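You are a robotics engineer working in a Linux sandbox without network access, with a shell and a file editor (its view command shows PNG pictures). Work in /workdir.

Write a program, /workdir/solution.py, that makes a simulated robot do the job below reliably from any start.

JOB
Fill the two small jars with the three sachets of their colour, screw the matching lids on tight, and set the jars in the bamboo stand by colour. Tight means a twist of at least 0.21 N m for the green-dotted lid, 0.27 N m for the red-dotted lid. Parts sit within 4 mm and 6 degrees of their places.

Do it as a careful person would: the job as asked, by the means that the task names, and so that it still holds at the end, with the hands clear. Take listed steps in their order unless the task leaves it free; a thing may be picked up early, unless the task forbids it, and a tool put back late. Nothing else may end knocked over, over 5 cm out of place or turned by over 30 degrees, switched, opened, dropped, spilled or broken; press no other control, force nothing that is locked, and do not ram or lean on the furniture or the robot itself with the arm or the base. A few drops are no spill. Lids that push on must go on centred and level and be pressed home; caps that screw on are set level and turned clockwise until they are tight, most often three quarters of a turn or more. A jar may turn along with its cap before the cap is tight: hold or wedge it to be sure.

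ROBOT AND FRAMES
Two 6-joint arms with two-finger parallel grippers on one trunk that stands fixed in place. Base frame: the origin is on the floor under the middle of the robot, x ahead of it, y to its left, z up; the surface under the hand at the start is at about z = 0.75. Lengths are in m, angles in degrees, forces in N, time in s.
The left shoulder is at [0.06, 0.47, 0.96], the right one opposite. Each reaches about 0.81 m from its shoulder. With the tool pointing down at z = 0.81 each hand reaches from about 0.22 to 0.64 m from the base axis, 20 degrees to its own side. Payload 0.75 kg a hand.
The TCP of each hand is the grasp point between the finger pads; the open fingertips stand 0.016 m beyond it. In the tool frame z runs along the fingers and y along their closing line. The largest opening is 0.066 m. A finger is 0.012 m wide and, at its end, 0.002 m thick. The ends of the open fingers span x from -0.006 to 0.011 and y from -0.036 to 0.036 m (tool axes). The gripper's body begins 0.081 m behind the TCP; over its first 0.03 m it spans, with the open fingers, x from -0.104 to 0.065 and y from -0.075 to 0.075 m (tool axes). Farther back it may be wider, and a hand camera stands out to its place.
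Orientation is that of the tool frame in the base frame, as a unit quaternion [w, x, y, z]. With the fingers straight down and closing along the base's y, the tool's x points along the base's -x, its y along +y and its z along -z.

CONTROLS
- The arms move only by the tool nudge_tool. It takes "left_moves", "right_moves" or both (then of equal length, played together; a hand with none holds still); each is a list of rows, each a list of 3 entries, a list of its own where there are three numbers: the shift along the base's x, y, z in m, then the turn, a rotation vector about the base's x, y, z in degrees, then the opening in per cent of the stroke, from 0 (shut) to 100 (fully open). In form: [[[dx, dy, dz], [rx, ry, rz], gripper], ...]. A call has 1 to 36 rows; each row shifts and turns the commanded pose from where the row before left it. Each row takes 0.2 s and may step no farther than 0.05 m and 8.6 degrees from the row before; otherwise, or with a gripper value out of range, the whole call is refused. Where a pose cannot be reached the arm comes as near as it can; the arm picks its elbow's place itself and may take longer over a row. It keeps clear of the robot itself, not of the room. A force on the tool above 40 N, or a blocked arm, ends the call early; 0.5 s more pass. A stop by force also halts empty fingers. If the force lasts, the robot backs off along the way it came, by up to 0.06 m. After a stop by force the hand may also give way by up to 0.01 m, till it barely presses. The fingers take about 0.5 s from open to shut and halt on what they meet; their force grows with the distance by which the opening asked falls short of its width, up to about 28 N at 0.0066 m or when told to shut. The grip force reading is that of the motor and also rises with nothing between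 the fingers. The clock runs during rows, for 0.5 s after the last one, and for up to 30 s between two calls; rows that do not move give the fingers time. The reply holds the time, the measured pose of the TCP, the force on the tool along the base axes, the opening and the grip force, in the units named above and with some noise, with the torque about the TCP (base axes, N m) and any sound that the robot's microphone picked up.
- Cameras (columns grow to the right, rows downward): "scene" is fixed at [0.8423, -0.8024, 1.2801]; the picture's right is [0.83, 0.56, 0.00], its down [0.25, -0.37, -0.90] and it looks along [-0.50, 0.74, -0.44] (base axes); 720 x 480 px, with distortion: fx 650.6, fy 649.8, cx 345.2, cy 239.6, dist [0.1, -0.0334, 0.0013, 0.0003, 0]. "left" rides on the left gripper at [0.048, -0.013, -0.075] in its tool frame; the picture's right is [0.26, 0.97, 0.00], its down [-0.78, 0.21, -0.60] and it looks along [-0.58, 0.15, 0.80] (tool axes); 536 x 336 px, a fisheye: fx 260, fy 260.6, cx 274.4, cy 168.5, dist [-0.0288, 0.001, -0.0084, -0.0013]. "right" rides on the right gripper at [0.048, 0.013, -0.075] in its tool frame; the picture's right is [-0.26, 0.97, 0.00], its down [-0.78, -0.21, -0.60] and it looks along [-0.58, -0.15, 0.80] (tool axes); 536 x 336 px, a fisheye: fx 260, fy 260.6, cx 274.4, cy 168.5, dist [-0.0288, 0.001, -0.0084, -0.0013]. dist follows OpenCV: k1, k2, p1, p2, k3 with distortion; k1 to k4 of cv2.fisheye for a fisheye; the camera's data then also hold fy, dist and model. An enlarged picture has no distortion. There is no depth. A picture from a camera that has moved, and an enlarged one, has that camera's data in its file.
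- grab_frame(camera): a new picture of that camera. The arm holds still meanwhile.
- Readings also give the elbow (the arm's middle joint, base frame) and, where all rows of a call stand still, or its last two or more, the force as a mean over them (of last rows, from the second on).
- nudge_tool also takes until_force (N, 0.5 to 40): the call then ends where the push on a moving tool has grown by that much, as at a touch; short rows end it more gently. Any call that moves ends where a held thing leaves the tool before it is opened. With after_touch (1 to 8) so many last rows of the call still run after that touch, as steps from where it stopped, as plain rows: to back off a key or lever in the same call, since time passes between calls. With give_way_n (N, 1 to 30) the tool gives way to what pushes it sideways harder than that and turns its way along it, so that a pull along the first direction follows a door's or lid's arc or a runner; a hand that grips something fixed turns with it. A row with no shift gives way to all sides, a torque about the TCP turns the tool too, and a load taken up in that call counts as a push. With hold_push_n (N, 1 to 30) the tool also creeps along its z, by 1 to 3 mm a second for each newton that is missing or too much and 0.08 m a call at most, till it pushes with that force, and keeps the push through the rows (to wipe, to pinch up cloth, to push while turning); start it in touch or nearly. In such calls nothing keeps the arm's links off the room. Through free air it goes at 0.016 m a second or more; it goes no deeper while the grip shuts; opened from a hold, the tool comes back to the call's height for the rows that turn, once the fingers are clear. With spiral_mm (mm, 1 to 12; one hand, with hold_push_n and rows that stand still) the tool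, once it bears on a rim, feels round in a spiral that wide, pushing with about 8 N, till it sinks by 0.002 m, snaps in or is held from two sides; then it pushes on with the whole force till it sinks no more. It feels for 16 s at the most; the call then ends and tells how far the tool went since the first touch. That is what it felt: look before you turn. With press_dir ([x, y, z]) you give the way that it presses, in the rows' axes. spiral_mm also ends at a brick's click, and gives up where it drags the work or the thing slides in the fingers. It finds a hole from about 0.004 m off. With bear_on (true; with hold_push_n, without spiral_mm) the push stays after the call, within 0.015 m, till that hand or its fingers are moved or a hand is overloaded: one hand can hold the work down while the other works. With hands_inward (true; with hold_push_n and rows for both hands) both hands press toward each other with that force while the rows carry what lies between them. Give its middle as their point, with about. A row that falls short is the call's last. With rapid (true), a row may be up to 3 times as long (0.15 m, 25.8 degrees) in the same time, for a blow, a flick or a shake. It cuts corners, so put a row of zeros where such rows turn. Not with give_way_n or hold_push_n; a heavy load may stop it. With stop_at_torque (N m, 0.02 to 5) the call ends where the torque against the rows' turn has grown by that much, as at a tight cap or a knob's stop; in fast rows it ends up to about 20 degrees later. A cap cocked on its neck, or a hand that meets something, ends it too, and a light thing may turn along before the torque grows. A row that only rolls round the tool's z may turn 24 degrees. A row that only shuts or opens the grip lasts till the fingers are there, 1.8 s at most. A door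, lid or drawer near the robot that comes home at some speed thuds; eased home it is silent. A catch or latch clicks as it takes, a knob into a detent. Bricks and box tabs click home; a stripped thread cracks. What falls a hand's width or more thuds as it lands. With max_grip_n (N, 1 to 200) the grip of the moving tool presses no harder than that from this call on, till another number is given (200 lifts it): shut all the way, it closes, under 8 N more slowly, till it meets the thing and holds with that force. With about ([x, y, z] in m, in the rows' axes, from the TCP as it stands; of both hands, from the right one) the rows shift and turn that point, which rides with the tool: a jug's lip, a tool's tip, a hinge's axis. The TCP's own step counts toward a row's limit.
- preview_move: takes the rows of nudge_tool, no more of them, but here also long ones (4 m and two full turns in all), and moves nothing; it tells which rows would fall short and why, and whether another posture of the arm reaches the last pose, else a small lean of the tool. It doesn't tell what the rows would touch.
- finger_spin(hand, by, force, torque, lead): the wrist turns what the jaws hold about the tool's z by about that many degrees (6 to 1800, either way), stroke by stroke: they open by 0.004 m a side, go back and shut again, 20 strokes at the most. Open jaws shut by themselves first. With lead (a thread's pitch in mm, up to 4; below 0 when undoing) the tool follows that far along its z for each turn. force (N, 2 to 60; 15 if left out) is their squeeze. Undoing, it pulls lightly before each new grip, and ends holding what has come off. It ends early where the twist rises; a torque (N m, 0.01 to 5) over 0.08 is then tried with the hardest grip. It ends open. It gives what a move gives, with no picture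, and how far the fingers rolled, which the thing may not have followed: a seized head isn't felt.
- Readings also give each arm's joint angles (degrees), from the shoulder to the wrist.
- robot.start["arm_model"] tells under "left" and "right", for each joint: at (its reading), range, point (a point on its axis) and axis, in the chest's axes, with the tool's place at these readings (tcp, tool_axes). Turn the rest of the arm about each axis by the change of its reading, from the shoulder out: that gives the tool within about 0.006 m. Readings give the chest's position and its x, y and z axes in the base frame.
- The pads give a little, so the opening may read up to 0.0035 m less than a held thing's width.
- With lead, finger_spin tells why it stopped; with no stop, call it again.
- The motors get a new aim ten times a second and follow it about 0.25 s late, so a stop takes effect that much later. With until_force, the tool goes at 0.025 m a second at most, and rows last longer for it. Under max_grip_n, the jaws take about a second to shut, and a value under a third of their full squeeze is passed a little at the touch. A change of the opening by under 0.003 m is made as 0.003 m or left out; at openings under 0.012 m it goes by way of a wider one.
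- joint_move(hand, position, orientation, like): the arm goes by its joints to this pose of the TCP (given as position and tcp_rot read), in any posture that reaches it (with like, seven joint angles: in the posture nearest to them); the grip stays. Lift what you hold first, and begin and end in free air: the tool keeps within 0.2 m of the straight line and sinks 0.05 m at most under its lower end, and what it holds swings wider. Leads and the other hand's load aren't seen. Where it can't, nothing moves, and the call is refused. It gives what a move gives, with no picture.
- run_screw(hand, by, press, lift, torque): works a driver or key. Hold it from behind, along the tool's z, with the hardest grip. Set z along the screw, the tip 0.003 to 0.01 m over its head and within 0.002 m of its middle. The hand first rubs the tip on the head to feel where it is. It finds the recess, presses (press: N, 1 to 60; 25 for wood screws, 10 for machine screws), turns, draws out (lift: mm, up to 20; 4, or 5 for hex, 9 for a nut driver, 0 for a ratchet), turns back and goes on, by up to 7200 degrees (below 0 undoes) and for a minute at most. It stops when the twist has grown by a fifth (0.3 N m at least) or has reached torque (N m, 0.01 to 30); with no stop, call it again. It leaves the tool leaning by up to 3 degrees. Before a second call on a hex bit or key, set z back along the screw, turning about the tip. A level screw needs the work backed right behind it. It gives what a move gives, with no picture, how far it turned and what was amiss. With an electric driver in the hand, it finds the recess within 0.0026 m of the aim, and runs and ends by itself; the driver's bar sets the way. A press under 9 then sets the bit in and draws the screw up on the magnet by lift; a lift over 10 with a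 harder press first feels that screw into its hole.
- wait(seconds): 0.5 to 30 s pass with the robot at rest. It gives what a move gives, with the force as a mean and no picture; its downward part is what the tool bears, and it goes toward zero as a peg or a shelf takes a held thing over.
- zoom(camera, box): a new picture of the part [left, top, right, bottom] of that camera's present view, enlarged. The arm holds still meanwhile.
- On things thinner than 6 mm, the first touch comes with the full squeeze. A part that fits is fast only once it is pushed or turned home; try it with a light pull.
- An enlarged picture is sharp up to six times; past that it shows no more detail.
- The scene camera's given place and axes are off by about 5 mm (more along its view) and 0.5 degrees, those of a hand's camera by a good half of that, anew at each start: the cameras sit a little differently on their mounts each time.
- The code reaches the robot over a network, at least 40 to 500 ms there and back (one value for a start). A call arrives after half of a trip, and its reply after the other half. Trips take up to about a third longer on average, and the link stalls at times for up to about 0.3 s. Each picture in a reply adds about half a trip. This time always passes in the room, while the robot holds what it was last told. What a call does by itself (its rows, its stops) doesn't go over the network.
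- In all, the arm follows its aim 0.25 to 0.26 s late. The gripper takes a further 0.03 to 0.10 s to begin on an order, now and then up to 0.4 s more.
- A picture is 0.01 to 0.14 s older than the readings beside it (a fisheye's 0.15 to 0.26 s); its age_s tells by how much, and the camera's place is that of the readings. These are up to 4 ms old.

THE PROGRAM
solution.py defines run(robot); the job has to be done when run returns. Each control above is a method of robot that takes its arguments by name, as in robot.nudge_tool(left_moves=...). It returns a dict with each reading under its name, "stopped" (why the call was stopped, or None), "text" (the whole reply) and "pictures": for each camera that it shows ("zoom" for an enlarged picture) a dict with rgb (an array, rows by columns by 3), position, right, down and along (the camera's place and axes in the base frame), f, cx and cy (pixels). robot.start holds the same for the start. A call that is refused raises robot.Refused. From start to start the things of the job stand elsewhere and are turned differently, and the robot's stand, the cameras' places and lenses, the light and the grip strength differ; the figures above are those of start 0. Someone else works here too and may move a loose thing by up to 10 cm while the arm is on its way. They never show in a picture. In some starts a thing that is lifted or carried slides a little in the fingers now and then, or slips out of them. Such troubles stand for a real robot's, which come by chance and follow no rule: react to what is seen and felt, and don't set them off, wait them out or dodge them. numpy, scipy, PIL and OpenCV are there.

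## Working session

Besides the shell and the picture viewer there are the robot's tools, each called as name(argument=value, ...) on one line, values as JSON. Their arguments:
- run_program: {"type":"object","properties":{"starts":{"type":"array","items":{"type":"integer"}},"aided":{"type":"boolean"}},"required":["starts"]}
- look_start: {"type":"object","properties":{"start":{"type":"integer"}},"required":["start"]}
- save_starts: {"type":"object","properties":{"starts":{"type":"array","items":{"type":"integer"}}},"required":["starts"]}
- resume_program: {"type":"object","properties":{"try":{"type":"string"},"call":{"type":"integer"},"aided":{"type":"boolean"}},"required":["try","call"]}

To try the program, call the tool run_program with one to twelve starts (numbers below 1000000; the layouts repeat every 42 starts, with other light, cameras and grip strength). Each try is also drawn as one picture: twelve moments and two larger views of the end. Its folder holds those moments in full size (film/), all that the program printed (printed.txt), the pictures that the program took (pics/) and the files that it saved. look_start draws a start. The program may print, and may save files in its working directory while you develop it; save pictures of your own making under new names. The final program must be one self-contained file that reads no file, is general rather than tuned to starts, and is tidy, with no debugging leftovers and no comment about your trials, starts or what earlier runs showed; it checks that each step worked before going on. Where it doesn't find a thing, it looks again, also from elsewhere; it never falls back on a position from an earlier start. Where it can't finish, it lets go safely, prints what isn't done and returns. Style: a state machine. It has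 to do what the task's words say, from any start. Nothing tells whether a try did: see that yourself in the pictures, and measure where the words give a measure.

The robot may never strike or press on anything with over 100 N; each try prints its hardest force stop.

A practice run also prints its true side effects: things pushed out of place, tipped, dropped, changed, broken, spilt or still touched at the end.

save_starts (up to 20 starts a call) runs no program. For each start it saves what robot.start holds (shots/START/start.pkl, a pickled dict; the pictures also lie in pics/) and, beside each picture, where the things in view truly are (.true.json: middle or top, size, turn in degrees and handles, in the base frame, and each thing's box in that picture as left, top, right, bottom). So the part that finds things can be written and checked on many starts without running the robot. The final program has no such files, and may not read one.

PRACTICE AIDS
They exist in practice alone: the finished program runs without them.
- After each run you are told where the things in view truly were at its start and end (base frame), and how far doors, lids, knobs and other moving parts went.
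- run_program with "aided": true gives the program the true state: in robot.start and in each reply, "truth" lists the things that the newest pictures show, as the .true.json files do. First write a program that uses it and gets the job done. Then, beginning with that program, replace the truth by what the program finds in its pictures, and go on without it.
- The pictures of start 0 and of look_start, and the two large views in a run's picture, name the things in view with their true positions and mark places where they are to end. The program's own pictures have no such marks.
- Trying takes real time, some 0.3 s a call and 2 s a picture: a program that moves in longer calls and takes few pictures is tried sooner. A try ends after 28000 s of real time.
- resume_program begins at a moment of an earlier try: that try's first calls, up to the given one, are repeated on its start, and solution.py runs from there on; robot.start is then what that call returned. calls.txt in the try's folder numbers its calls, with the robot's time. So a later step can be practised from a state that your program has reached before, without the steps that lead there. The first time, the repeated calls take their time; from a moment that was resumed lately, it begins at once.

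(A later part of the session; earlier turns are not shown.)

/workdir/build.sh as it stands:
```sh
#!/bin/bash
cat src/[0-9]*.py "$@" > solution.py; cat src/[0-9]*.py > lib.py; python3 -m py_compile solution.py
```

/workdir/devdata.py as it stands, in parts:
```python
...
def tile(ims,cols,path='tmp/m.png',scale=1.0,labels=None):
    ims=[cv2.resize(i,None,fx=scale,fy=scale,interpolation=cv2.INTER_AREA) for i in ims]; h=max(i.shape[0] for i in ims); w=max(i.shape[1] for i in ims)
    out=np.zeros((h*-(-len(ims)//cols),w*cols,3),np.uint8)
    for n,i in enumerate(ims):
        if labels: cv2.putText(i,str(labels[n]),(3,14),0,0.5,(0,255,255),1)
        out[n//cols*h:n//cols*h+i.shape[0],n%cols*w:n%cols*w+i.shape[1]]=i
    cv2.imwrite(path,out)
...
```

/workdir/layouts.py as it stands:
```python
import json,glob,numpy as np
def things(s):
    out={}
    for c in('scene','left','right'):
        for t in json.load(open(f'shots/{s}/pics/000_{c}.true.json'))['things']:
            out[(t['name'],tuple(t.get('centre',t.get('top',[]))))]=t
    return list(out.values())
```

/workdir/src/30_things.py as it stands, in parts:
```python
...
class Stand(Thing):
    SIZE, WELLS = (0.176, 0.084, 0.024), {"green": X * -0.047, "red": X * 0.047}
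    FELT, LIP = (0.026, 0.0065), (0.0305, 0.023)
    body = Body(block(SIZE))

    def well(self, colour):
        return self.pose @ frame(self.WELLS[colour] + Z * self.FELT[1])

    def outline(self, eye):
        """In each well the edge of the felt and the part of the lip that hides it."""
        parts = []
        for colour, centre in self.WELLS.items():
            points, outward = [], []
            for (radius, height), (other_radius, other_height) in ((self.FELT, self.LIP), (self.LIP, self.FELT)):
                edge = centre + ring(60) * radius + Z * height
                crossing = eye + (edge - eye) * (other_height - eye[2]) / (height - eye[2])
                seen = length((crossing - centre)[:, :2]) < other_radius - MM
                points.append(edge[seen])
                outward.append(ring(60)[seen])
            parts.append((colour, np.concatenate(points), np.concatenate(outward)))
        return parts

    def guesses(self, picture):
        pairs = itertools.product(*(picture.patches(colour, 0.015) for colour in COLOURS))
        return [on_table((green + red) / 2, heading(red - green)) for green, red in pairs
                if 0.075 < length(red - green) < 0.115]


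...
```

```bash
cd /workdir && python3 replay.py runs/017_start* && sed -i 's/FELT, LIP = (0.026, 0.0065), (0.0305, 0.023)/FELT, LIP = (0.0259, 0.0062), (0.0318, 0.0242)/' src/30_things.py && ./build.sh && python3 replay.py runs/017_start*; cat an31.py
```

```text
7_start0  sa[ 0.6 -2.5]-0.5 gl[-0.4 -2.5] rl[-0.7 -2.4] gj[-1.7 -2.8] rj[-1.1 -2.8] ra[ 2.6 -2.8]-0.2
      {'stand': [0.2, 1.4, 2.1, 1.9, 8.6, 2.1, 3.1, 3.7, -1.0, 10.7, -1.0], 'rack': [0.8, 2.7, 3.1, 1.4, 1.2, 3.3]}
7_start1  sa[2.3 3.8]0.3 gl[4.9 2.6] rl[4.2 4.1] gj[5.2 3.6] rj[2.4 5.4] ra[3.  3.1]-0.0
      {'stand': [0.9, 1.7, 2.2, 2.1, 8.7, 2.1, 2.0, 2.0, 2.1], 'rack': [1.5, 1.0, 1.7, 2.2, 2.0, 2.7]}
_start17  sa[1.2 0.5]0.3 gl[ 1.4 -0. ] rl[ 2.  -0.9] gj[ 2.2 -0.5] rj[ 1.7 -0.4] ra[ 2.5 -0.2]-0.4
      {'stand': [2.1, 2.7, 2.8, 3.1, 7.9, 3.9, 3.9, 1.7], 'rack': [0.7, 2.6, 2.3, 14.2, 2.2, 1.4]}
_start20  sa[6.4 1.5]-0.5 gl[5.4 0.9] rl[5.6 0.9] gj[5.4 1.1] rj[5.  0.3] ra[6.5 1.4]0.0
      {'stand': [1.5, 2.6, 2.4, 2.0, 9.1, 2.3, 3.6, 10.4, 3.4], 'rack': [0.4, 2.2, 2.8, 3.0, 1.9, 2.0]}
_start28  sa[0.2 2.2]-0.2 gl[0.6 2.4] gj[1.1 2.9] rj[0.3 2.6] ra[-0.1  3.3]0.2
      {'stand': [0.8, 4.0, 3.2, 2.2, 6.0, 2.4, 2.4, 3.0, 3.3, 6.9, 2.0], 'rack': [1.0, 2.3, 2.8, 22.5, 4.4, 2.3]}
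_start36  sa[ 5.6 -4.3]-1.3 gl[ 2.8 -2.4] rl[ 2.1 -2.9] gj[ 1.2 -4.1] rj[ 2.4 -4.3] ra[ 8.5 -3.3]-0.6
      {'stand': [2.3, 3.0, 4.2, 3.3, 7.9, 10.9, 3.7, 4.9, 4.0, 3.0], 'rack': [1.9, 4.9, 2.6, 2.7, 1.6, 1.1]}
7_start5  sa[ 0.2 -1.6]0.1 gl[ 0.6 -0.6] rl[ 0.1 -0.8] gj[-0.2 -1.2] rj[-0.2 -1.4] ra[ 1.1 -1.3]0.5
      {'stand': [1.3, 1.6, 2.5, 2.7, 8.0, 9.4, 5.4, 2.5, 2.9, 4.2, 3.3], 'rack': [1.2, 6.1, 2.1, 1.9, 2.4, 2.5]}
7_start9  sa[-1.7 -6.6]-1.6 gl[-2.1 -3.7] rl[-6.8 -5.1] gj[-5.6 -4.6] rj[-4.7 -6.4] ra[ 1.5 -3.6]-0.5
      {'stand': [1.4, 1.7, 1.1, 1.6, 9.1, 1.8, 3.6, 1.9, 6.3, 1.3], 'rack': [0.6, 3.3, 2.5, 1.9, 1.7, 1.1]}
7_start0  sa[ 0.4 -2.1]-0.4 gl[-0.6 -2.3] rl[-0.8 -2.3] gj[-1.7 -2.5] rj[-1.2 -2.5] ra[ 2.3 -3.1]-0.1
      {'stand': [0.3, 2.2, 1.2, 1.7, 1.5, 1.4, 3.1, 1.7, -1.0, 4.4, -1.0], 'rack': [0.8, 2.6, 2.6, 1.2, 2.2, 3.3]}
7_start1  sa[2.8 3.5]0.3 gl[5.  2.3] rl[4.3 3.6] gj[5.1 3.1] rj[2.6 4.8] ra[3. 3.]0.1
      {'stand': [2.1, 2.3, 1.2, 2.7, 2.7, 1.7, 1.9, 2.2, 1.8], 'rack': [1.5, 0.9, 1.8, 2.1, 2.0, 2.7]}
_start17  sa[1.4 0.4]0.4 gl[ 1.5 -0.1] rl[ 2.1 -1.1] gj[ 2.3 -0.6] rj[ 1.8 -0.4] ra[ 1.8 -0.4]-0.2
      {'stand': [2.0, 3.2, 1.1, 3.1, 1.8, 1.5, 4.0, 1.1], 'rack': [0.7, 2.6, 2.5, 14.2, 2.2, 1.0]}
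_start20  sa[5.8 1.3]-0.5 gl[5.1 1. ] rl[5.3 0.9] gj[5.2 1.3] rj[4.7 0.5] ra[5.8 0.7]0.1
      {'stand': [1.3, 2.3, 1.6, 2.0, 3.0, 2.3, 4.1, 5.2, 3.2], 'rack': [0.4, 2.2, 2.9, 1.4, 1.8, 1.9]}
_start28  sa[0.3 2. ]-0.1 gl[0.7 2.4] gj[1.3 3. ] rj[0.4 2.7] ra[0.2 2.5]0.2
      {'stand': [0.8, 1.5, 2.4, 4.7, 2.0, 3.3, 2.4, 3.7, 2.0, 9.5, 2.4], 'rack': [1.0, 2.2, 3.0, 17.4, 5.0, 2.0]}
_start36  sa[ 5.1 -3. ]-1.2 gl[ 2.6 -1.3] rl[ 2.  -1.8] gj[ 1.4 -2.8] rj[ 2.2 -2.9] ra[ 8.5 -2.7]-0.7
      {'stand': [1.9, 2.1, 2.8, 3.6, 2.3, 3.7, 4.1, 2.6, 2.1, 2.6], 'rack': [1.9, 4.9, 2.3, 3.3, 2.1, 1.3]}
7_start5  sa[ 0.7 -1.8]0.0 gl[ 0.9 -1. ] rl[ 0.3 -1.2] gj[ 0.1 -1.6] rj[ 0.1 -1.7] ra[ 1.7 -1.6]0.5
      {'stand': [0.7, 1.5, 1.6, 2.0, 2.1, 2.7, 3.8, 3.1, 2.0, 1.6, 2.1], 'rack': [1.2, 5.5, 2.6, 2.1, 1.6, 2.2]}
7_start9  sa[-3.  -5.8]-1.3 gl[-3.5 -3.3] rl[-7.3 -4.5] gj[-6.6 -4.1] rj[-5.8 -5.5] ra[ 0.4 -3.5]-0.5
      {'stand': [1.5, 3.0, 1.6, 1.2, 3.5, 3.2, 2.9, 1.8, 3.2, 1.7], 'rack': [0.6, 2.2, 2.1, 1.0, 1.7, 1.1]}
from replay import *
D=pickle.load(open('tmp/stand.pkl','rb'))
names='felt_r felt_z lip_r lip_z off len wid top_z low_z'.split()
def model(pts,g):
    P=pts.copy(); z=np.round(pts[:,2],4); c=np.sign(pts[:,:1])*X*0.047; rad=unit((pts-c)*[1,1,0])
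    f=z==0.0065; l=z==0.023; t=z==0.024; b=z==0
    P[f]+=rad[f]*g[0]+Z*g[1]; P[l]+=rad[l]*g[2]+Z*g[3]; P[f|l]+=c[f|l]/0.047*g[4]
    end=np.abs(np.abs(pts[:,0])-0.088)<1e-5; rim=t|b
    P[rim&end,0]+=np.sign(pts[rim&end,0])*g[5]; P[rim&~end,1]+=np.sign(pts[rim&~end,1])*g[6]; P[t,2]+=g[7]; P[b,2]+=g[8]
    return P,f*1+l*2+t*3+b*4
def res(d,x,g):
    s,i,p,pose,pts,found,nr,nom=d; P,k=model(pts,g); T=pose@twist(x)
    r=np.sum((p.pixels(apply(T,P))-found)*nr,1); e=difference(T,nom)
    return np.r_[r,e[:3]/0.0015*3,e[3:]/(0.3*DEG)*3],k
g=np.zeros(9); xs=[np.zeros(6) for d in D]
for it in range(8):
    H=np.eye(9)/0.003**2; b=g/0.003**2; keep=[]
    for d,x in zip(D,xs):
        r,k=res(d,x,g); w=1/(1+(r/0.7)**2); w[-6:]=1
        A=np.stack([(res(d,x+e,g)[0]-r)/1e-6 for e in np.eye(6)*1e-6],1); B=np.stack([(res(d,x,g+e)[0]-r)/1e-6 for e in np.eye(9)*1e-6],1)
        AA=np.linalg.inv(A.T@(A*w[:,None])); AB=A.T@(B*w[:,None]); ar=A.T@(r*w)
        H+=B.T@(B*w[:,None])-AB.T@AA@AB; b+=B.T@(r*w)-AB.T@AA@ar; keep.append((AA,AB,ar))
    dg=-np.linalg.solve(H,b); g+=dg
    for x,(AA,AB,ar) in zip(xs,keep): x-=AA@(ar+AB@dg)
print(dict(zip(names,np.round(g*1000,2))))
for d,x in list(zip(D,xs))[::2]:
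    r,k=res(d,x,g); p=d[2]; e=difference(d[3]@twist(x),d[7])
    print(d[0],d[1],'el %.0f'%(np.arcsin(unit(p.eye-d[3][:3,3])[2])/DEG),'f %.0f'%p.focal[0],[(int((k==j).sum()),round(float(np.median(r[:-6][k==j])),2)) if (k==j).any() else None for j in(1,2,3,4)],e[:3]*1000,e[3:]/DEG)
```

```bash
cd /workdir && cat > an32.py <<'EOF'
from layouts import *
import collections
names=collections.Counter()
for s in range(40):
    T=things(s); d={t['name']:t for t in T}
    for t in T: names[t['name']]+=1
print(names)
for s in range(40):
    T=things(s); d={t['name']:t for t in T}
    b=d.get('kitchen scale tare button'); r=d['sachet rack']
    c=np.array(b.get('centre',b.get('top')))
    print(s,'btn',c[:2],'rack',r['centre'][:2],r['yaw'],[ (n[:12],np.round(np.array(t['centre'])-[*c[:2],0],3).tolist(),t['size'],t['yaw']) for n,t in d.items() if 'box' in n or 'parcel' in n or 'cart' in n])
EOF
python3 an32.py
```

```text
Counter({'slim tea sachet': 240, 'small jar': 80, 'bamboo jar stand': 40, 'green-dotted lid': 40, 'red-dotted lid': 40, 'sachet rack': 40, 'kitchen scale tare button': 39, 'kitchen scale': 31, 'cereal bowl': 26, 'big white box': 10, 'game controller': 2, 'controller grip button': 1, 'controller thumb stick': 1})
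0 btn [0.607 0.041] rack [0.382, -0.021] -97.0 []
1 btn [0.557 0.14 ] rack [0.32, 0.129] -94.0 [('big white bo', [0.084, 0.375, 0.827], [0.28, 0.215, 0.155], -92.0)]
2 btn [0.557 0.04 ] rack [0.389, 0.147] -85.0 []
3 btn [ 0.557 -0.01 ] rack [0.358, 0.071] -101.0 []
4 btn [0.557 0.09 ] rack [0.389, 0.119] -97.0 []
5 btn [0.657 0.14 ] rack [0.519, 0.181] -90.0 []
6 btn [ 0.507 -0.059] rack [0.34, 0.024] -106.0 [('big white bo', [0.084, 0.374, 0.827], [0.28, 0.215, 0.155], -92.0)]
7 btn [0.607 0.09 ] rack [0.385, 0.055] -101.0 []Traceback (most recent call last):
  File "/workdir/an32.py", line 11, in <module>
    c=np.array(b.get('centre',b.get('top')))
               ^^^^^
AttributeError: 'NoneType' object has no attribute 'get'
```

```bash
cd /workdir && cat > an32.py <<'EOF'
from layouts import *
for s in range(40):
    T=things(s); d={t['name']:t for t in T}
    b=d.get('kitchen scale tare button'); r=d['sachet rack']
    c=np.array(b.get('centre',b.get('top'))) if b else np.array(d['kitchen scale']['centre'])
    print(s,'btn',np.round(c[:2],2),'rack-btn',np.round(r['centre'][:2]-c[:2],3),r['yaw'],[ (n[:6],np.round(np.array(t['centre'])-[*c[:2],0],3).tolist(),t['size'],t['yaw']) for n,t in d.items() if (s in(1,) and ('bowl' in n or n=='kitchen scale')) or 'game' in n],end=' | ' if s%2==0 else '\n')
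EOF
python3 an32.py; python3 -c "
import cv2,numpy as np
ims=[cv2.imread(f'/workdir/shots/{s}/pics/000_scene.png') for s in (1,6,28,5)]
cv2.imwrite('/workdir/tmp/m.png',np.vstack([np.hstack(ims[:2]),np.hstack(ims[2:])]))"
```

```text
0 btn [0.61 0.04] rack-btn [-0.225 -0.062] -97.0 [] | 1 btn [0.56 0.14] rack-btn [-0.237 -0.011] -94.0 [('kitche', [0.083, 0.06, 0.759], [0.17, 0.22, 0.018], -87.0), ('cereal', [0.073, -0.37, 0.784], [0.15, 0.148, 0.068], -90.0)]
2 btn [0.56 0.04] rack-btn [-0.168  0.107] -85.0 [] | 3 btn [ 0.56 -0.01] rack-btn [-0.199  0.081] -101.0 []
4 btn [0.56 0.09] rack-btn [-0.168  0.029] -97.0 [] | 5 btn [0.66 0.14] rack-btn [-0.138  0.041] -90.0 []
6 btn [ 0.51 -0.06] rack-btn [-0.167  0.083] -106.0 [] | 7 btn [0.61 0.09] rack-btn [-0.222 -0.035] -101.0 []
8 btn [0.64 0.15] rack-btn [-0.185  0.001] -91.0 [] | 9 btn [0.56 0.09] rack-btn [-0.184  0.087] -102.0 []
10 btn [0.61 0.09] rack-btn [-0.15   0.082] -96.0 [] | 11 btn [0.56 0.04] rack-btn [-0.185  0.099] -79.0 []
12 btn [0.61 0.04] rack-btn [-0.208  0.093] -66.0 [] | 13 btn [0.56 0.14] rack-btn [-0.178  0.058] -112.0 []
14 btn [0.56 0.14] rack-btn [-0.205  0.089] -91.0 [] | 15 btn [0.56 0.14] rack-btn [-0.14   0.063] -119.0 []
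16 btn [0.56 0.04] rack-btn [-0.189  0.101] -91.0 [] | 17 btn [0.61 0.09] rack-btn [-0.234 -0.021] -98.0 []
18 btn [0.56 0.09] rack-btn [-0.134  0.066] -81.0 [] | 19 btn [ 0.56 -0.01] rack-btn [-0.128  0.055] -80.0 []
20 btn [0.56 0.14] rack-btn [-0.139  0.113] -89.0 [] | 21 btn [0.56 0.09] rack-btn [-0.197  0.083] -94.0 []
22 btn [0.56 0.04] rack-btn [-0.106  0.085] -81.0 [] | 23 btn [0.61 0.04] rack-btn [-0.188  0.099] -104.0 []
24 btn [ 0.56 -0.01] rack-btn [-0.157  0.078] -90.0 [] | 25 btn [0.56 0.04] rack-btn [-0.189  0.079] -60.0 []
26 btn [ 0.61 -0.01] rack-btn [-0.151  0.067] -92.0 [('game c', [0.033, 0.586, 0.773], [0.072, 0.139, 0.046], -88.0)] | 27 btn [0.61 0.04] rack-btn [-0.106  0.089] -97.0 [('game c', [0.033, 0.586, 0.773], [0.072, 0.139, 0.046], -88.0)]
28 btn [ 0.51 -0.06] rack-btn [-0.134  0.05 ] -84.0 [] | 29 btn [ 0.56 -0.01] rack-btn [-0.128  0.052] -79.0 []
30 btn [ 0.56 -0.01] rack-btn [-0.165  0.077] -74.0 [] | 31 btn [0.56 0.04] rack-btn [-0.141  0.101] -68.0 []
32 btn [ 0.61 -0.01] rack-btn [-0.193  0.032] -92.0 [] | 33 btn [0.61 0.09] rack-btn [-0.164  0.   ] -100.0 []
34 btn [0.56 0.09] rack-btn [-0.175 -0.04 ] -94.0 [] | 35 btn [0.56 0.04] rack-btn [-0.16   0.058] -113.0 []
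36 btn [0.66 0.14] rack-btn [-0.125  0.079] -90.0 [] | 37 btn [ 0.56 -0.01] rack-btn [-0.219  0.01 ] -91.0 []
38 btn [0.56 0.04] rack-btn [-0.164  0.087] -92.0 [] | 39 btn [0.56 0.04] rack-btn [-0.165  0.1  ] -62.0 []
```

View /workdir/tmp/m.png

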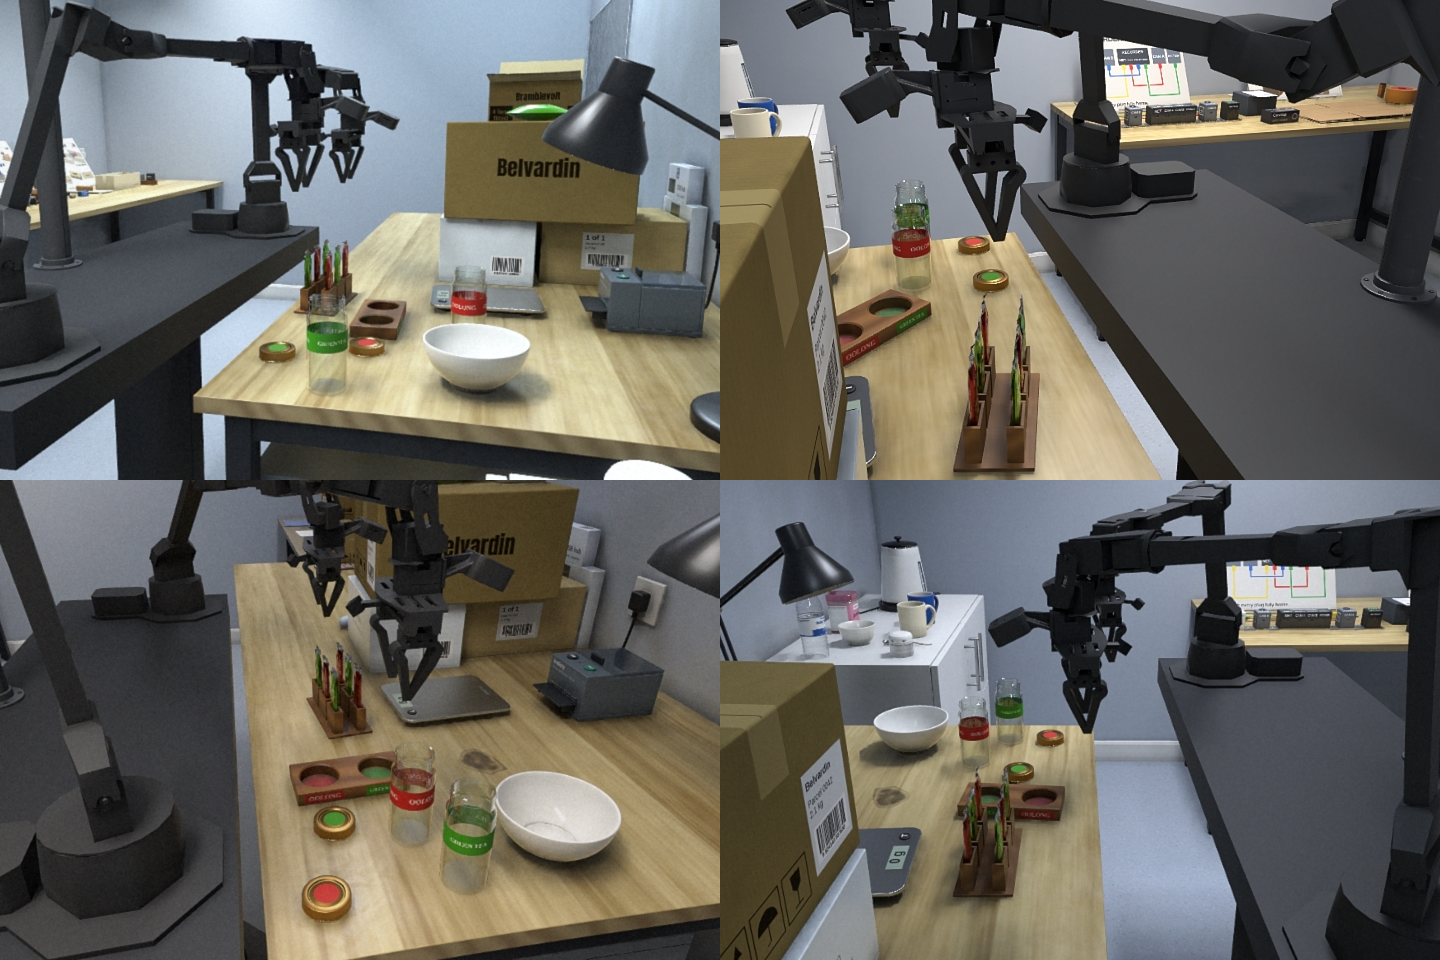

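```bash
cd /workdir && ls runs | tr '\n' ' '; for r in runs/011_* ; do echo $r; sed -n '/^def body/,$p' $r/solution.py | cut -c1-220; tail -42 $r/out.txt | cut -c1-200; break; done
```

```text
003_start0 004_start11 004_start2 004_start4 005_start2 006_start12 006_start2 006_start21 006_start34 007_start2 008_start2 009_start2 010_start2 011_start2 012_start2 013_start12 013_start2 013_start34 014_start2 015_start2 016_start2 016_start4 017_start0 017_start1 017_start17 017_start20 017_start28 017_start36 017_start5 017_start9 runs/011_start2
def body(robot):
    print([k for k in robot.start])
    def st():
        T=robot.zoom(camera='scene',box=[200,200,500,400])['truth']; out=''
        for t in T:
            if ('lid' in t['name'] or t['name']=='small jar') and np.linalg.norm(np.array(t['centre'][:2])-[.362,-.076])<0.04: out+=' %s %s y%d t%d'%(t['name'][-3:],[round(1000*x) for x in t['centre']],t['yaw'],t['tilt']
        return out
    def pr(i,r): print(i,'roll',r['right_joint angles'][-1],'TR',r['right_wrist_torque'][2],'TL',r['left_wrist_torque'][2],'Fz',r['right_force'][2],r['right_opening'],r['right_position'][2],st(),[(k,r[k]) for k in r if k
    O=[0,0,0]
    pr('back',robot.nudge_tool(right_moves=[[O,O,100]]*3+[[O,[0,0,20],100]]*13)); pr('shut',robot.nudge_tool(right_moves=[[O,O,0]]*3))
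    hi=0
    for i in range(45):
        step=4 if hi else 10
        r=robot.nudge_tool(right_moves=[[[0,0,-0.00001*step],[0,0,-step],0]]); pr(i,r)
        hi+=r['right_wrist_torque'][2]>0.17
        if r['stopped'] or r['right_joint angles'][-1]>160 or hi>14: break
def run(robot): dev_run(robot,body)
['stopped', 'text', 'time_s', 'left_position', 'left_tcp_rot', 'left_force', 'left_wrist_torque', 'left_opening', 'left_grasp_force', 'left_joint angles', 'left_elbow', 'right_position', 'right_tcp_ro
back roll -147.1 TR 0.01 TL -0.08 Fz -1.6 0.066 0.8713  jar [362, -76, 817] y28 t0 lid [362, -76, 881] y-171 t0 [] 
shut roll -147.3 TR -0.08 TL 0.02 Fz -0.5 0.057 0.8715  jar [362, -76, 817] y28 t0 lid [362, -76, 881] y-171 t0 [] 
0 roll -139.5 TR 0.64 TL -0.45 Fz -1.7 0.0564 0.8715  jar [363, -75, 817] y28 t0 lid [363, -75, 881] y173 t0 [] 
1 roll -136.1 TR 0.8 TL -0.65 Fz 0.7 0.0564 0.8719  jar [363, -75, 817] y27 t0 lid [363, -75, 882] y170 t0 [] 
2 roll -131.4 TR 0.75 TL -0.71 Fz -0.2 0.0564 0.8721  jar [363, -75, 818] y27 t0 lid [363, -75, 882] y163 t0 [] 
3 roll -125.5 TR 0.18 TL -0.18 Fz -5.0 0.0555 0.8723  jar [364, -74, 818] y27 t1 lid [365, -75, 882] y150 t1 [] 
4 roll -122.0 TR 0.34 TL -0.26 Fz 0.0 0.0552 0.8724  jar [365, -74, 818] y27 t1 lid [365, -75, 882] y144 t1 [] 
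5 roll -116.5 TR 0.12 TL -0.18 Fz 0.6 0.0527 0.8741  jar [366, -74, 819] y27 t1 lid [367, -74, 882] y132 t1 [] 
6 roll -114.3 TR 0.53 TL -0.3 Fz -1.9 0.0521 0.8743  jar [366, -74, 819] y27 t1 lid [367, -74, 882] y129 t1 [] 
7 roll -110.3 TR 0.47 TL -0.24 Fz -0.8 0.0512 0.8745  jar [366, -74, 819] y27 t1 lid [366, -74, 883] y128 t1 [] 
8 roll -106.4 TR 0.52 TL -0.31 Fz -8.9 0.0508 0.876  jar [365, -75, 820] y27 t1 lid [366, -75, 884] y126 t1 [] 
9 roll -102.7 TR 0.73 TL -0.42 Fz -9.9 0.0508 0.877  jar [364, -76, 821] y27 t1 lid [365, -76, 885] y122 t1 [] 
10 roll -98.6 TR 0.71 TL -0.59 Fz -5.4 0.0508 0.8775  jar [364, -77, 822] y25 t0 lid [365, -77, 885] y119 t0 [] 
11 roll -93.2 TR 0.3 TL -0.17 Fz -5.6 0.0508 0.8779  jar [363, -77, 822] y25 t1 lid [364, -79, 885] y113 t1 [] 
12 roll -89.2 TR 0.19 TL -0.11 Fz -9.4 0.0508 0.8792  jar [363, -78, 823] y25 t2 lid [364, -80, 887] y109 t2 [] 
13 roll -85.0 TR 0.29 TL -0.33 Fz -8.0 0.0508 0.8797  jar [362, -78, 824] y25 t3 lid [364, -81, 887] y105 t3 [] 
14 roll -82.1 TR 0.57 TL -0.36 Fz -10.1 0.0508 0.8805  jar [361, -79, 825] y25 t3 lid [363, -82, 888] y102 t3 [] 
15 roll -77.7 TR 0.52 TL -0.42 Fz -9.5 0.0505 0.8808  jar [361, -79, 825] y25 t3 lid [362, -82, 888] y97 t3 [] 
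```

```bash
cd /workdir && for r in runs/015_* ; do echo $r; sed -n '/^def body/,$p' $r/solution.py | cut -c1-220 | tail -60; break; done
```

```text
runs/015_start2
def body(robot):
    w=setup(robot); L,R=w.L,w.R
    L.move(shifted(L.pose,Z*0.02))
    calibrate(w,R,[*w.lids.values(),w.stand],(w.lids['red'].at(0)+w.lids['green'].at(0))/2)
    fix_jars(w)
    for jar in w.jars.values(): see_jar(w,R,jar)
    c=w.rack.at(0.025); b=L.bearing(c); yaw=w.rack.place[2]; first=True
    for y,pitch,d,sl in((b,0,0.34,15),(yaw,10,0.32,15),(b+45*DEG,15,0.32,15),(b,35,0.32,15),(yaw,35,0.30,15)):
        g=view_pose(L,c,d,y,pitch*DEG,sl*DEG); L.move(g)
        if first: fingers(w,L); first=False
        sight(w,L,w.rack); sight(w,L,w.stand)
    P=35*DEG
    for col,pks,tl in(('red',(1,2,5),15),('green',(0,4,3),0)):
        jar=w.jars[col]; home=on_table(jar.place,R.bearing(jar.at(0))); H=side_take(w,jar)@frame(axes=rot(-Z*np.pi/2)); home=home@frame(axes=rot(-Z*np.pi/2))
        J=frame((0.35,-0.07,TABLE+0.03),rot(Z*-38*DEG)@rot(-X*tl*DEG)); G=inverse(H)
        R.move(shifted(home,Z*0.15)@G,shifted(J,Z*0.12)@G,J@G,within=MM); show(R,J@G,'station'); J=R.pose@H
        def tool(n,z,lean=0,x=0): return J@frame((x,n,z),rot(-X*lean*DEG))@S
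        S=frame(Z*0.11,tool_axes(0,P)); L.move(tool(0,0.15),within=MM)
        p=L.zoom(apply(J,Z*0.09),0.06); s=jar.fit(p,J,0.015); print('left sees jar',s.cover,(inverse(J)@s.pose)[:3,3]*1000,apply(inverse(J)@s.pose,Z*0.077)*1000,(inverse(J)@s.pose)[:3,2]/DEG)
        if s.cover>0.4: JL=shifted(J,J[:3,:3]@((apply(inverse(J)@s.pose,Z*0.077))*[1,1,0])); J=JL
        dump(w,col)
        for k,pk in enumerate(pks):
            foot=w.rack.pose@frame(POCKETS[pk]+Z*0.006)
            L.grip=36; L.move(shifted(foot@S,Z*0.16),shifted(foot@S,Z*0.045),within=MM)
            g=foot@S; L.move(g,within=MM,speed=0.05); S=inverse(foot)@L.pose; S[1,3]=0; S[:3,:3]=tool_axes(0,P)
            L.set_grip(0,8); show(L,g,'shut')
            L.move(shifted(g,Z*0.06),speed=0.06); L.move(shifted(g,Z*0.19))
            g=tool(-0.002,0.146); L.move(tool(-0.002,0.165),g,within=0.7*MM); show(L,g,'over'); L.look(); R.look(); injar(snap(w,L,apply(J,Z*0.15)),J)
            n=(0,-0.004,-0.007)[k]
            g=tool(n,0.129); L.move(tool(-0.002,0.129),g,speed=0.02); show(L,g,'entry')
            g=tool(n,0.112); L.move(g,speed=0.02); show(L,g,'past')
            g=tool(n,0.045) if tl else tool((-0.002,-0.007,-0.011)[k],0.045,5); L.move(g,speed=0.04); show(L,g,'in'); injar(snap(w,L,apply(J,Z*0.1)),J)
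            L.set_grip(0.02); L.move(shifted(g,J[:3,2]*0.05)); L.zoom(apply(J,Z*0.125),0.035); R.look(); injar(snap(w,L,apply(J,Z*0.1)),J)
            S=frame(Z*0.11,tool_axes(0,P)); L.move(tool(0,0.15))
        L.move(shifted(w.rack.pose@S,Z*0.16))
        R.move(shifted(J,Z*0.12)@G,shifted(home,Z*0.15)@G,shifted(home,Z*0.01)@G); R.move(home@G,speed=0.02,learn=False); R.set_grip(0.066); R.move(shifted(home,Z*0.16)@G,speed=0.08); injar(snap(w,L,apply(home,Z*0.1)),ho
        R.swing(frame(R.pose[:3,3],tool_axes(R.bearing(jar.at(0)),40*DEG)))
def run(robot): dev_run(robot,body)
```

```bash
cd /workdir && sed -n '/^def body/,$p' runs/012_start2/solution.py | cut -c1-200 | tail -12; cut -c1-130 runs/012_start2/out.txt | tail -40; tail -25 runs/010_start2/out.txt | cut -c1-170
```

```text
            if ('lid' in t['name'] or t['name']=='small jar') and np.linalg.norm(np.array(t['centre'][:2])-[.362,-.076])<0.04: out+=' %s %s y%d t%d'%(t['name'][-3:],[round(1000*x) for x in t['centre']
        return out
    def pr(i,r): print(i,'roll',r['right_joint angles'][-1],'TR',r['right_wrist_torque'][2],'TL',r['left_wrist_torque'][2],'Fz',r['right_force'][2],r['right_opening'],r['right_position'][2],st(),[(k,r
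    O=[0,0,0]; A=unit(np.array([-0.17757091773627026, 0.14936635359660647, -4.99461292410008]))
    pr('back',robot.nudge_tool(right_moves=[[O,O,100]]*3+[[O,(-20*A).tolist(),100]]*13)); pr('shut',robot.nudge_tool(right_moves=[[O,O,0]]*3))
    hi=0
    for i in range(45):
        step=4 if hi else 10
        r=robot.nudge_tool(right_moves=[[[0,0,-0.00001*step],(step*A).tolist(),0]]); pr(i,r)
        hi+=r['right_wrist_torque'][2]>0.17
        if r['stopped'] or r['right_joint angles'][-1]>160 or hi>20: break
def run(robot): dev_run(robot,body)
['stopped', 'text', 'time_s', 'left_position', 'left_tcp_rot', 'left_force', 'left_wrist_torque', 'left_opening', 'left_grasp_forc
back roll -149.0 TR 0.03 TL -0.03 Fz 2.3 0.066 0.8872  jar [362, -75, 817] y28 t0 lid [362, -75, 881] y-177 t0 [] 
shut roll -149.3 TR -0.04 TL -0.05 Fz 7.5 0.0583 0.887  jar [362, -75, 817] y28 t0 lid [362, -75, 881] y-177 t0 [] 
0 roll -140.2 TR 0.1 TL -0.02 Fz -0.5 0.0583 0.887  jar [362, -76, 817] y28 t0 lid [362, -76, 881] y174 t0 [] 
1 roll -130.1 TR 0.1 TL 0.01 Fz 0.7 0.0583 0.8869  jar [362, -76, 817] y28 t0 lid [362, -76, 881] y164 t0 [] 
2 roll -119.9 TR 0.13 TL 0.0 Fz 2.1 0.0583 0.8868  jar [362, -76, 817] y28 t0 lid [362, -76, 881] y154 t0 [] 
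3 roll -109.9 TR 0.1 TL -0.05 Fz 4.8 0.0583 0.8866  jar [361, -76, 817] y28 t0 lid [361, -76, 881] y144 t0 [] 
4 roll -100.1 TR 0.06 TL -0.01 Fz 2.9 0.0583 0.8866  jar [361, -76, 817] y28 t0 lid [361, -76, 881] y134 t0 [] 
5 roll -89.8 TR 0.11 TL 0.03 Fz 2.4 0.0583 0.8864  jar [361, -76, 817] y28 t0 lid [360, -76, 881] y124 t0 [] 
6 roll -80.1 TR 0.09 TL 0.02 Fz 2.0 0.0583 0.8863  jar [360, -77, 817] y28 t0 lid [360, -77, 880] y114 t0 [] 
7 roll -70.4 TR 0.13 TL -0.06 Fz 0.8 0.0583 0.8862  jar [360, -77, 817] y28 t0 lid [360, -77, 880] y104 t0 [] 
8 roll -60.4 TR 0.1 TL -0.06 Fz 0.5 0.0583 0.8861  jar [359, -77, 817] y28 t0 lid [359, -77, 880] y94 t0 [] 
9 roll -49.9 TR 0.06 TL -0.04 Fz 0.8 0.0583 0.886  jar [359, -77, 817] y27 t0 lid [359, -77, 880] y84 t0 [] 
10 roll -40.4 TR 0.08 TL -0.04 Fz 2.6 0.0583 0.8859  jar [358, -78, 817] y27 t0 lid [358, -78, 880] y74 t0 [] 
11 roll -30.3 TR 0.11 TL 0.02 Fz 1.5 0.0583 0.8859  jar [358, -78, 817] y27 t0 lid [358, -78, 880] y64 t0 [] 
12 roll -20.1 TR 0.1 TL 0.01 Fz 0.8 0.0583 0.8858  jar [358, -78, 817] y27 t0 lid [358, -78, 880] y54 t0 [] 
13 roll -10.3 TR 0.05 TL 0.0 Fz -0.7 0.0583 0.8857  jar [358, -78, 817] y27 t0 lid [358, -78, 880] y44 t0 [] 
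14 roll -0.6 TR 0.23 TL -0.08 Fz 2.6 0.0583 0.8855  jar [358, -78, 817] y27 t0 lid [357, -78, 880] y34 t0 [] 
15 roll 3.0 TR 0.36 TL -0.21 Fz 0.5 0.0583 0.8853  jar [358, -78, 817] y27 t0 lid [357, -78, 880] y31 t0 [] 
16 roll 6.6 TR 0.42 TL -0.23 Fz -0.9 0.0583 0.8852  jar [358, -78, 817] y27 t0 lid [357, -78, 879] y27 t0 [] 
17 roll 10.6 TR 0.48 TL -0.29 Fz 1.2 0.0583 0.8852  jar [357, -78, 817] y27 t0 lid [357, -78, 879] y23 t0 [] 
18 roll 14.2 TR 0.56 TL -0.35 Fz 1.2 0.0583 0.8852  jar [357, -78, 817] y27 t0 lid [357, -78, 879] y20 t0 [] 
19 roll 18.4 TR 0.56 TL -0.39 Fz 4.4 0.0583 0.8851  jar [357, -78, 817] y27 t0 lid [357, -78, 879] y15 t0 [] 
20 roll 21.4 TR 0.71 TL -0.55 Fz 3.0 0.0583 0.8853  jar [357, -78, 817] y27 t0 lid [357, -78, 879] y12 t0 [] 
21 roll 25.6 TR 0.68 TL -0.55 Fz 3.5 0.0586 0.8852  jar [357, -78, 817] y27 t0 lid [357, -78, 879] y12 t0 [] 
22 roll 29.9 TR 0.61 TL -0.45 Fz 2.3 0.0586 0.8851  jar [357, -78, 817] y27 t0 lid [357, -78, 879] y12 t0 [] 
23 roll 34.2 TR 0.43 TL -0.4 Fz 2.1 0.0583 0.8849  jar [357, -78, 817] y27 t0 lid [357, -78, 879] y12 t0 [] 
24 roll 38.5 TR 0.5 TL -0.35 Fz -0.1 0.0573 0.8848  jar [358, -78, 817] y27 t0 lid [357, -78, 879] y12 t0 [] 
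25 roll 41.4 TR 0.85 TL -0.71 Fz 2.7 0.057 0.8846  jar [357, -78, 817] y27 t0 lid [357, -78, 879] y12 t0 [] 
26 roll 46.3 TR 0.53 TL -0.44 Fz 6.6 0.057 0.8848  jar [357, -76, 817] y22 t0 lid [357, -76, 879] y7 t0 [] 
27 roll 50.4 TR 0.55 TL -0.49 Fz -0.8 0.057 0.8848  jar [355, -75, 817] y18 t0 lid [355, -75, 879] y3 t0 [] 
28 roll 53.6 TR 0.73 TL -0.66 Fz 3.0 0.057 0.8848  jar [354, -73, 817] y15 t0 lid [354, -74, 879] y0 t0 [] 
29 roll 57.5 TR 0.82 TL -0.75 Fz -0.2 0.057 0.8848  jar [354, -73, 817] y11 t0 lid [354, -73, 879] y-4 t0 [] 
30 roll 62.0 TR 0.61 TL -0.5 Fz 1.9 0.057 0.8849  jar [353, -72, 817] y7 t0 lid [353, -72, 879] y-8 t0 [] 
31 roll 66.1 TR 0.57 TL -0.46 Fz 0.2 0.057 0.8847  jar [352, -70, 817] y3 t1 lid [352, -71, 880] y-12 t0 [] 
32 roll 69.3 TR 0.81 TL -0.78 Fz 0.0 0.057 0.8849  jar [351, -70, 817] y0 t0 lid [351, -70, 880] y-15 t0 [] 
33 roll 73.3 TR 0.71 TL -0.54 Fz -0.5 0.0573 0.8848  jar [351, -69, 817] y-5 t0 lid [351, -70, 880] y-19 t0 [] 
34 roll 78.2 TR 0.57 TL -0.64 Fz 0.5 0.0573 0.885  jar [350, -68, 817] y-9 t1 lid [350, -69, 880] y-23 t1 [] 
5 roll -9.9 lag 0.6 TR 0.1 TL -0.05 Fz 6.0 0.0583  jar [362, -75, 817] y28 t0 lid [362, -76, 883] y-57 t0 [] 
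6 roll -4.6 lag 0.3 TR 0.1 TL -0.04 Fz 7.8 0.0583  jar [362, -75, 817] y28 t0 lid [362, -76, 883] y-62 t0 [] 
7 roll 0.6 lag 0.2 TR 0.1 TL -0.05 Fz 7.5 0.0583  jar [362, -75, 817] y28 t0 lid [362, -76, 883] y-67 t0 [] 
8 roll 5.4 lag 0.3 TR 0.11 TL -0.03 Fz 7.0 0.0583  jar [362, -75, 817] y28 t0 lid [362, -76, 882] y-72 t0 [] 
9 roll 10.4 lag 0.3 TR 0.09 TL -0.03 Fz 6.9 0.0583  jar [362, -75, 817] y28 t0 lid [362, -76, 882] y-77 t0 [] 
10 roll 15.5 lag 0.2 TR 0.04 TL -0.04 Fz 6.7 0.0583  jar [362, -75, 817] y28 t0 lid [362, -76, 882] y-82 t0 [] 
11 roll 20.5 lag 0.2 TR 0.06 TL -0.06 Fz 5.3 0.0583  jar [362, -75, 817] y28 t0 lid [362, -76, 882] y-87 t0 [] 
12 roll 25.4 lag 0.3 TR 0.07 TL -0.11 Fz 6.9 0.0583  jar [362, -75, 817] y28 t0 lid [362, -76, 882] y-92 t0 [] 
13 roll 30.3 lag 0.4 TR 0.08 TL -0.09 Fz 9.2 0.0583  jar [362, -75, 817] y28 t0 lid [362, -76, 882] y-97 t0 [] 
14 roll 35.0 lag 0.7 TR 0.12 TL -0.07 Fz 6.1 0.0583  jar [362, -75, 817] y28 t0 lid [362, -76, 882] y-102 t0 [] 
15 roll 40.3 lag 0.4 TR 0.04 TL -0.11 Fz 9.3 0.0583  jar [362, -75, 817] y28 t0 lid [362, -76, 882] y-107 t0 [] 
16 roll 45.2 lag 0.5 TR 0.03 TL -0.09 Fz 5.2 0.0583  jar [362, -75, 817] y28 t0 lid [362, -76, 882] y-112 t0 [] 
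17 roll 50.0 lag 0.8 TR 0.06 TL -0.03 Fz 4.2 0.0583  jar [362, -75, 817] y28 t0 lid [362, -76, 882] y-117 t0 [] 
18 roll 55.1 lag 0.6 TR 0.08 TL -0.06 Fz 3.2 0.0583  jar [362, -75, 817] y28 t0 lid [362, -76, 882] y-122 t0 [] 
19 roll 60.4 lag 0.3 TR 0.05 TL -0.07 Fz 5.2 0.0583  jar [362, -76, 817] y28 t0 lid [362, -76, 882] y-127 t0 [] 
20 roll 64.8 lag 0.9 TR 0.11 TL -0.05 Fz 1.6 0.0583  jar [362, -76, 817] y28 t0 lid [362, -76, 882] y-131 t0 [] 
21 roll 70.0 lag 0.8 TR 0.08 TL -0.09 Fz 5.7 0.0583  jar [362, -76, 817] y28 t0 lid [362, -76, 882] y-137 t0 [] 
22 roll 75.3 lag 0.4 TR 0.04 TL -0.05 Fz 5.3 0.0583  jar [362, -76, 817] y28 t0 lid [362, -76, 882] y-142 t0 [] 
23 roll 80.2 lag 0.5 TR 0.06 TL -0.06 Fz 5.2 0.0583  jar [362, -76, 817] y28 t0 lid [362, -76, 882] y-147 t0 [] 
24 roll 85.4 lag 0.3 TR 0.07 TL -0.1 Fz 6.7 0.0583  jar [362, -76, 817] y28 t0 lid [362, -76, 882] y-152 t0 [] 
25 roll 89.9 lag 0.8 TR 0.12 TL -0.05 Fz 5.5 0.0583  jar [362, -76, 817] y28 t0 lid [362, -76, 881] y-156 t0 [] 
26 roll 95.1 lag 0.6 TR 0.12 TL -0.1 Fz 13.1 0.0583  jar [362, -76, 817] y28 t0 lid [362, -76, 881] y-162 t0 [] 
27 roll 100.1 lag 0.6 TR 0.12 TL -0.02 Fz 9.3 0.0583  jar [362, -76, 817] y28 t0 lid [362, -76, 881] y-167 t0 [] 
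28 roll 104.9 lag 0.9 TR 0.11 TL -0.02 Fz 8.6 0.0583  jar [362, -76, 817] y28 t0 lid [362, -76, 881] y-172 t0 [] 
29 roll 110.2 lag 0.5 TR 0.07 TL -0.08 Fz 9.6 0.0583  jar [362, -76, 817] y28 t0 lid [362, -76, 881] y-177 t0 [] 
```

```bash
cd /workdir && python3 - <<'EOF'
from devdata import *
import glob
fs=sorted(glob.glob('runs/015_start2/pics/*_right.png'),key=lambda f:int(f.split('/')[-1].split('_')[0]))
fl=sorted(glob.glob('runs/015_start2/pics/*_left.png'),key=lambda f:int(f.split('/')[-1].split('_')[0]))
print(len(fs),len(fl))
tile([cv2.imread(f) for f in [fs[-12],fs[-11],fs[-8],fs[-6],fl[-6],fl[-3]]],3)
EOF
```

```text
14 7
```

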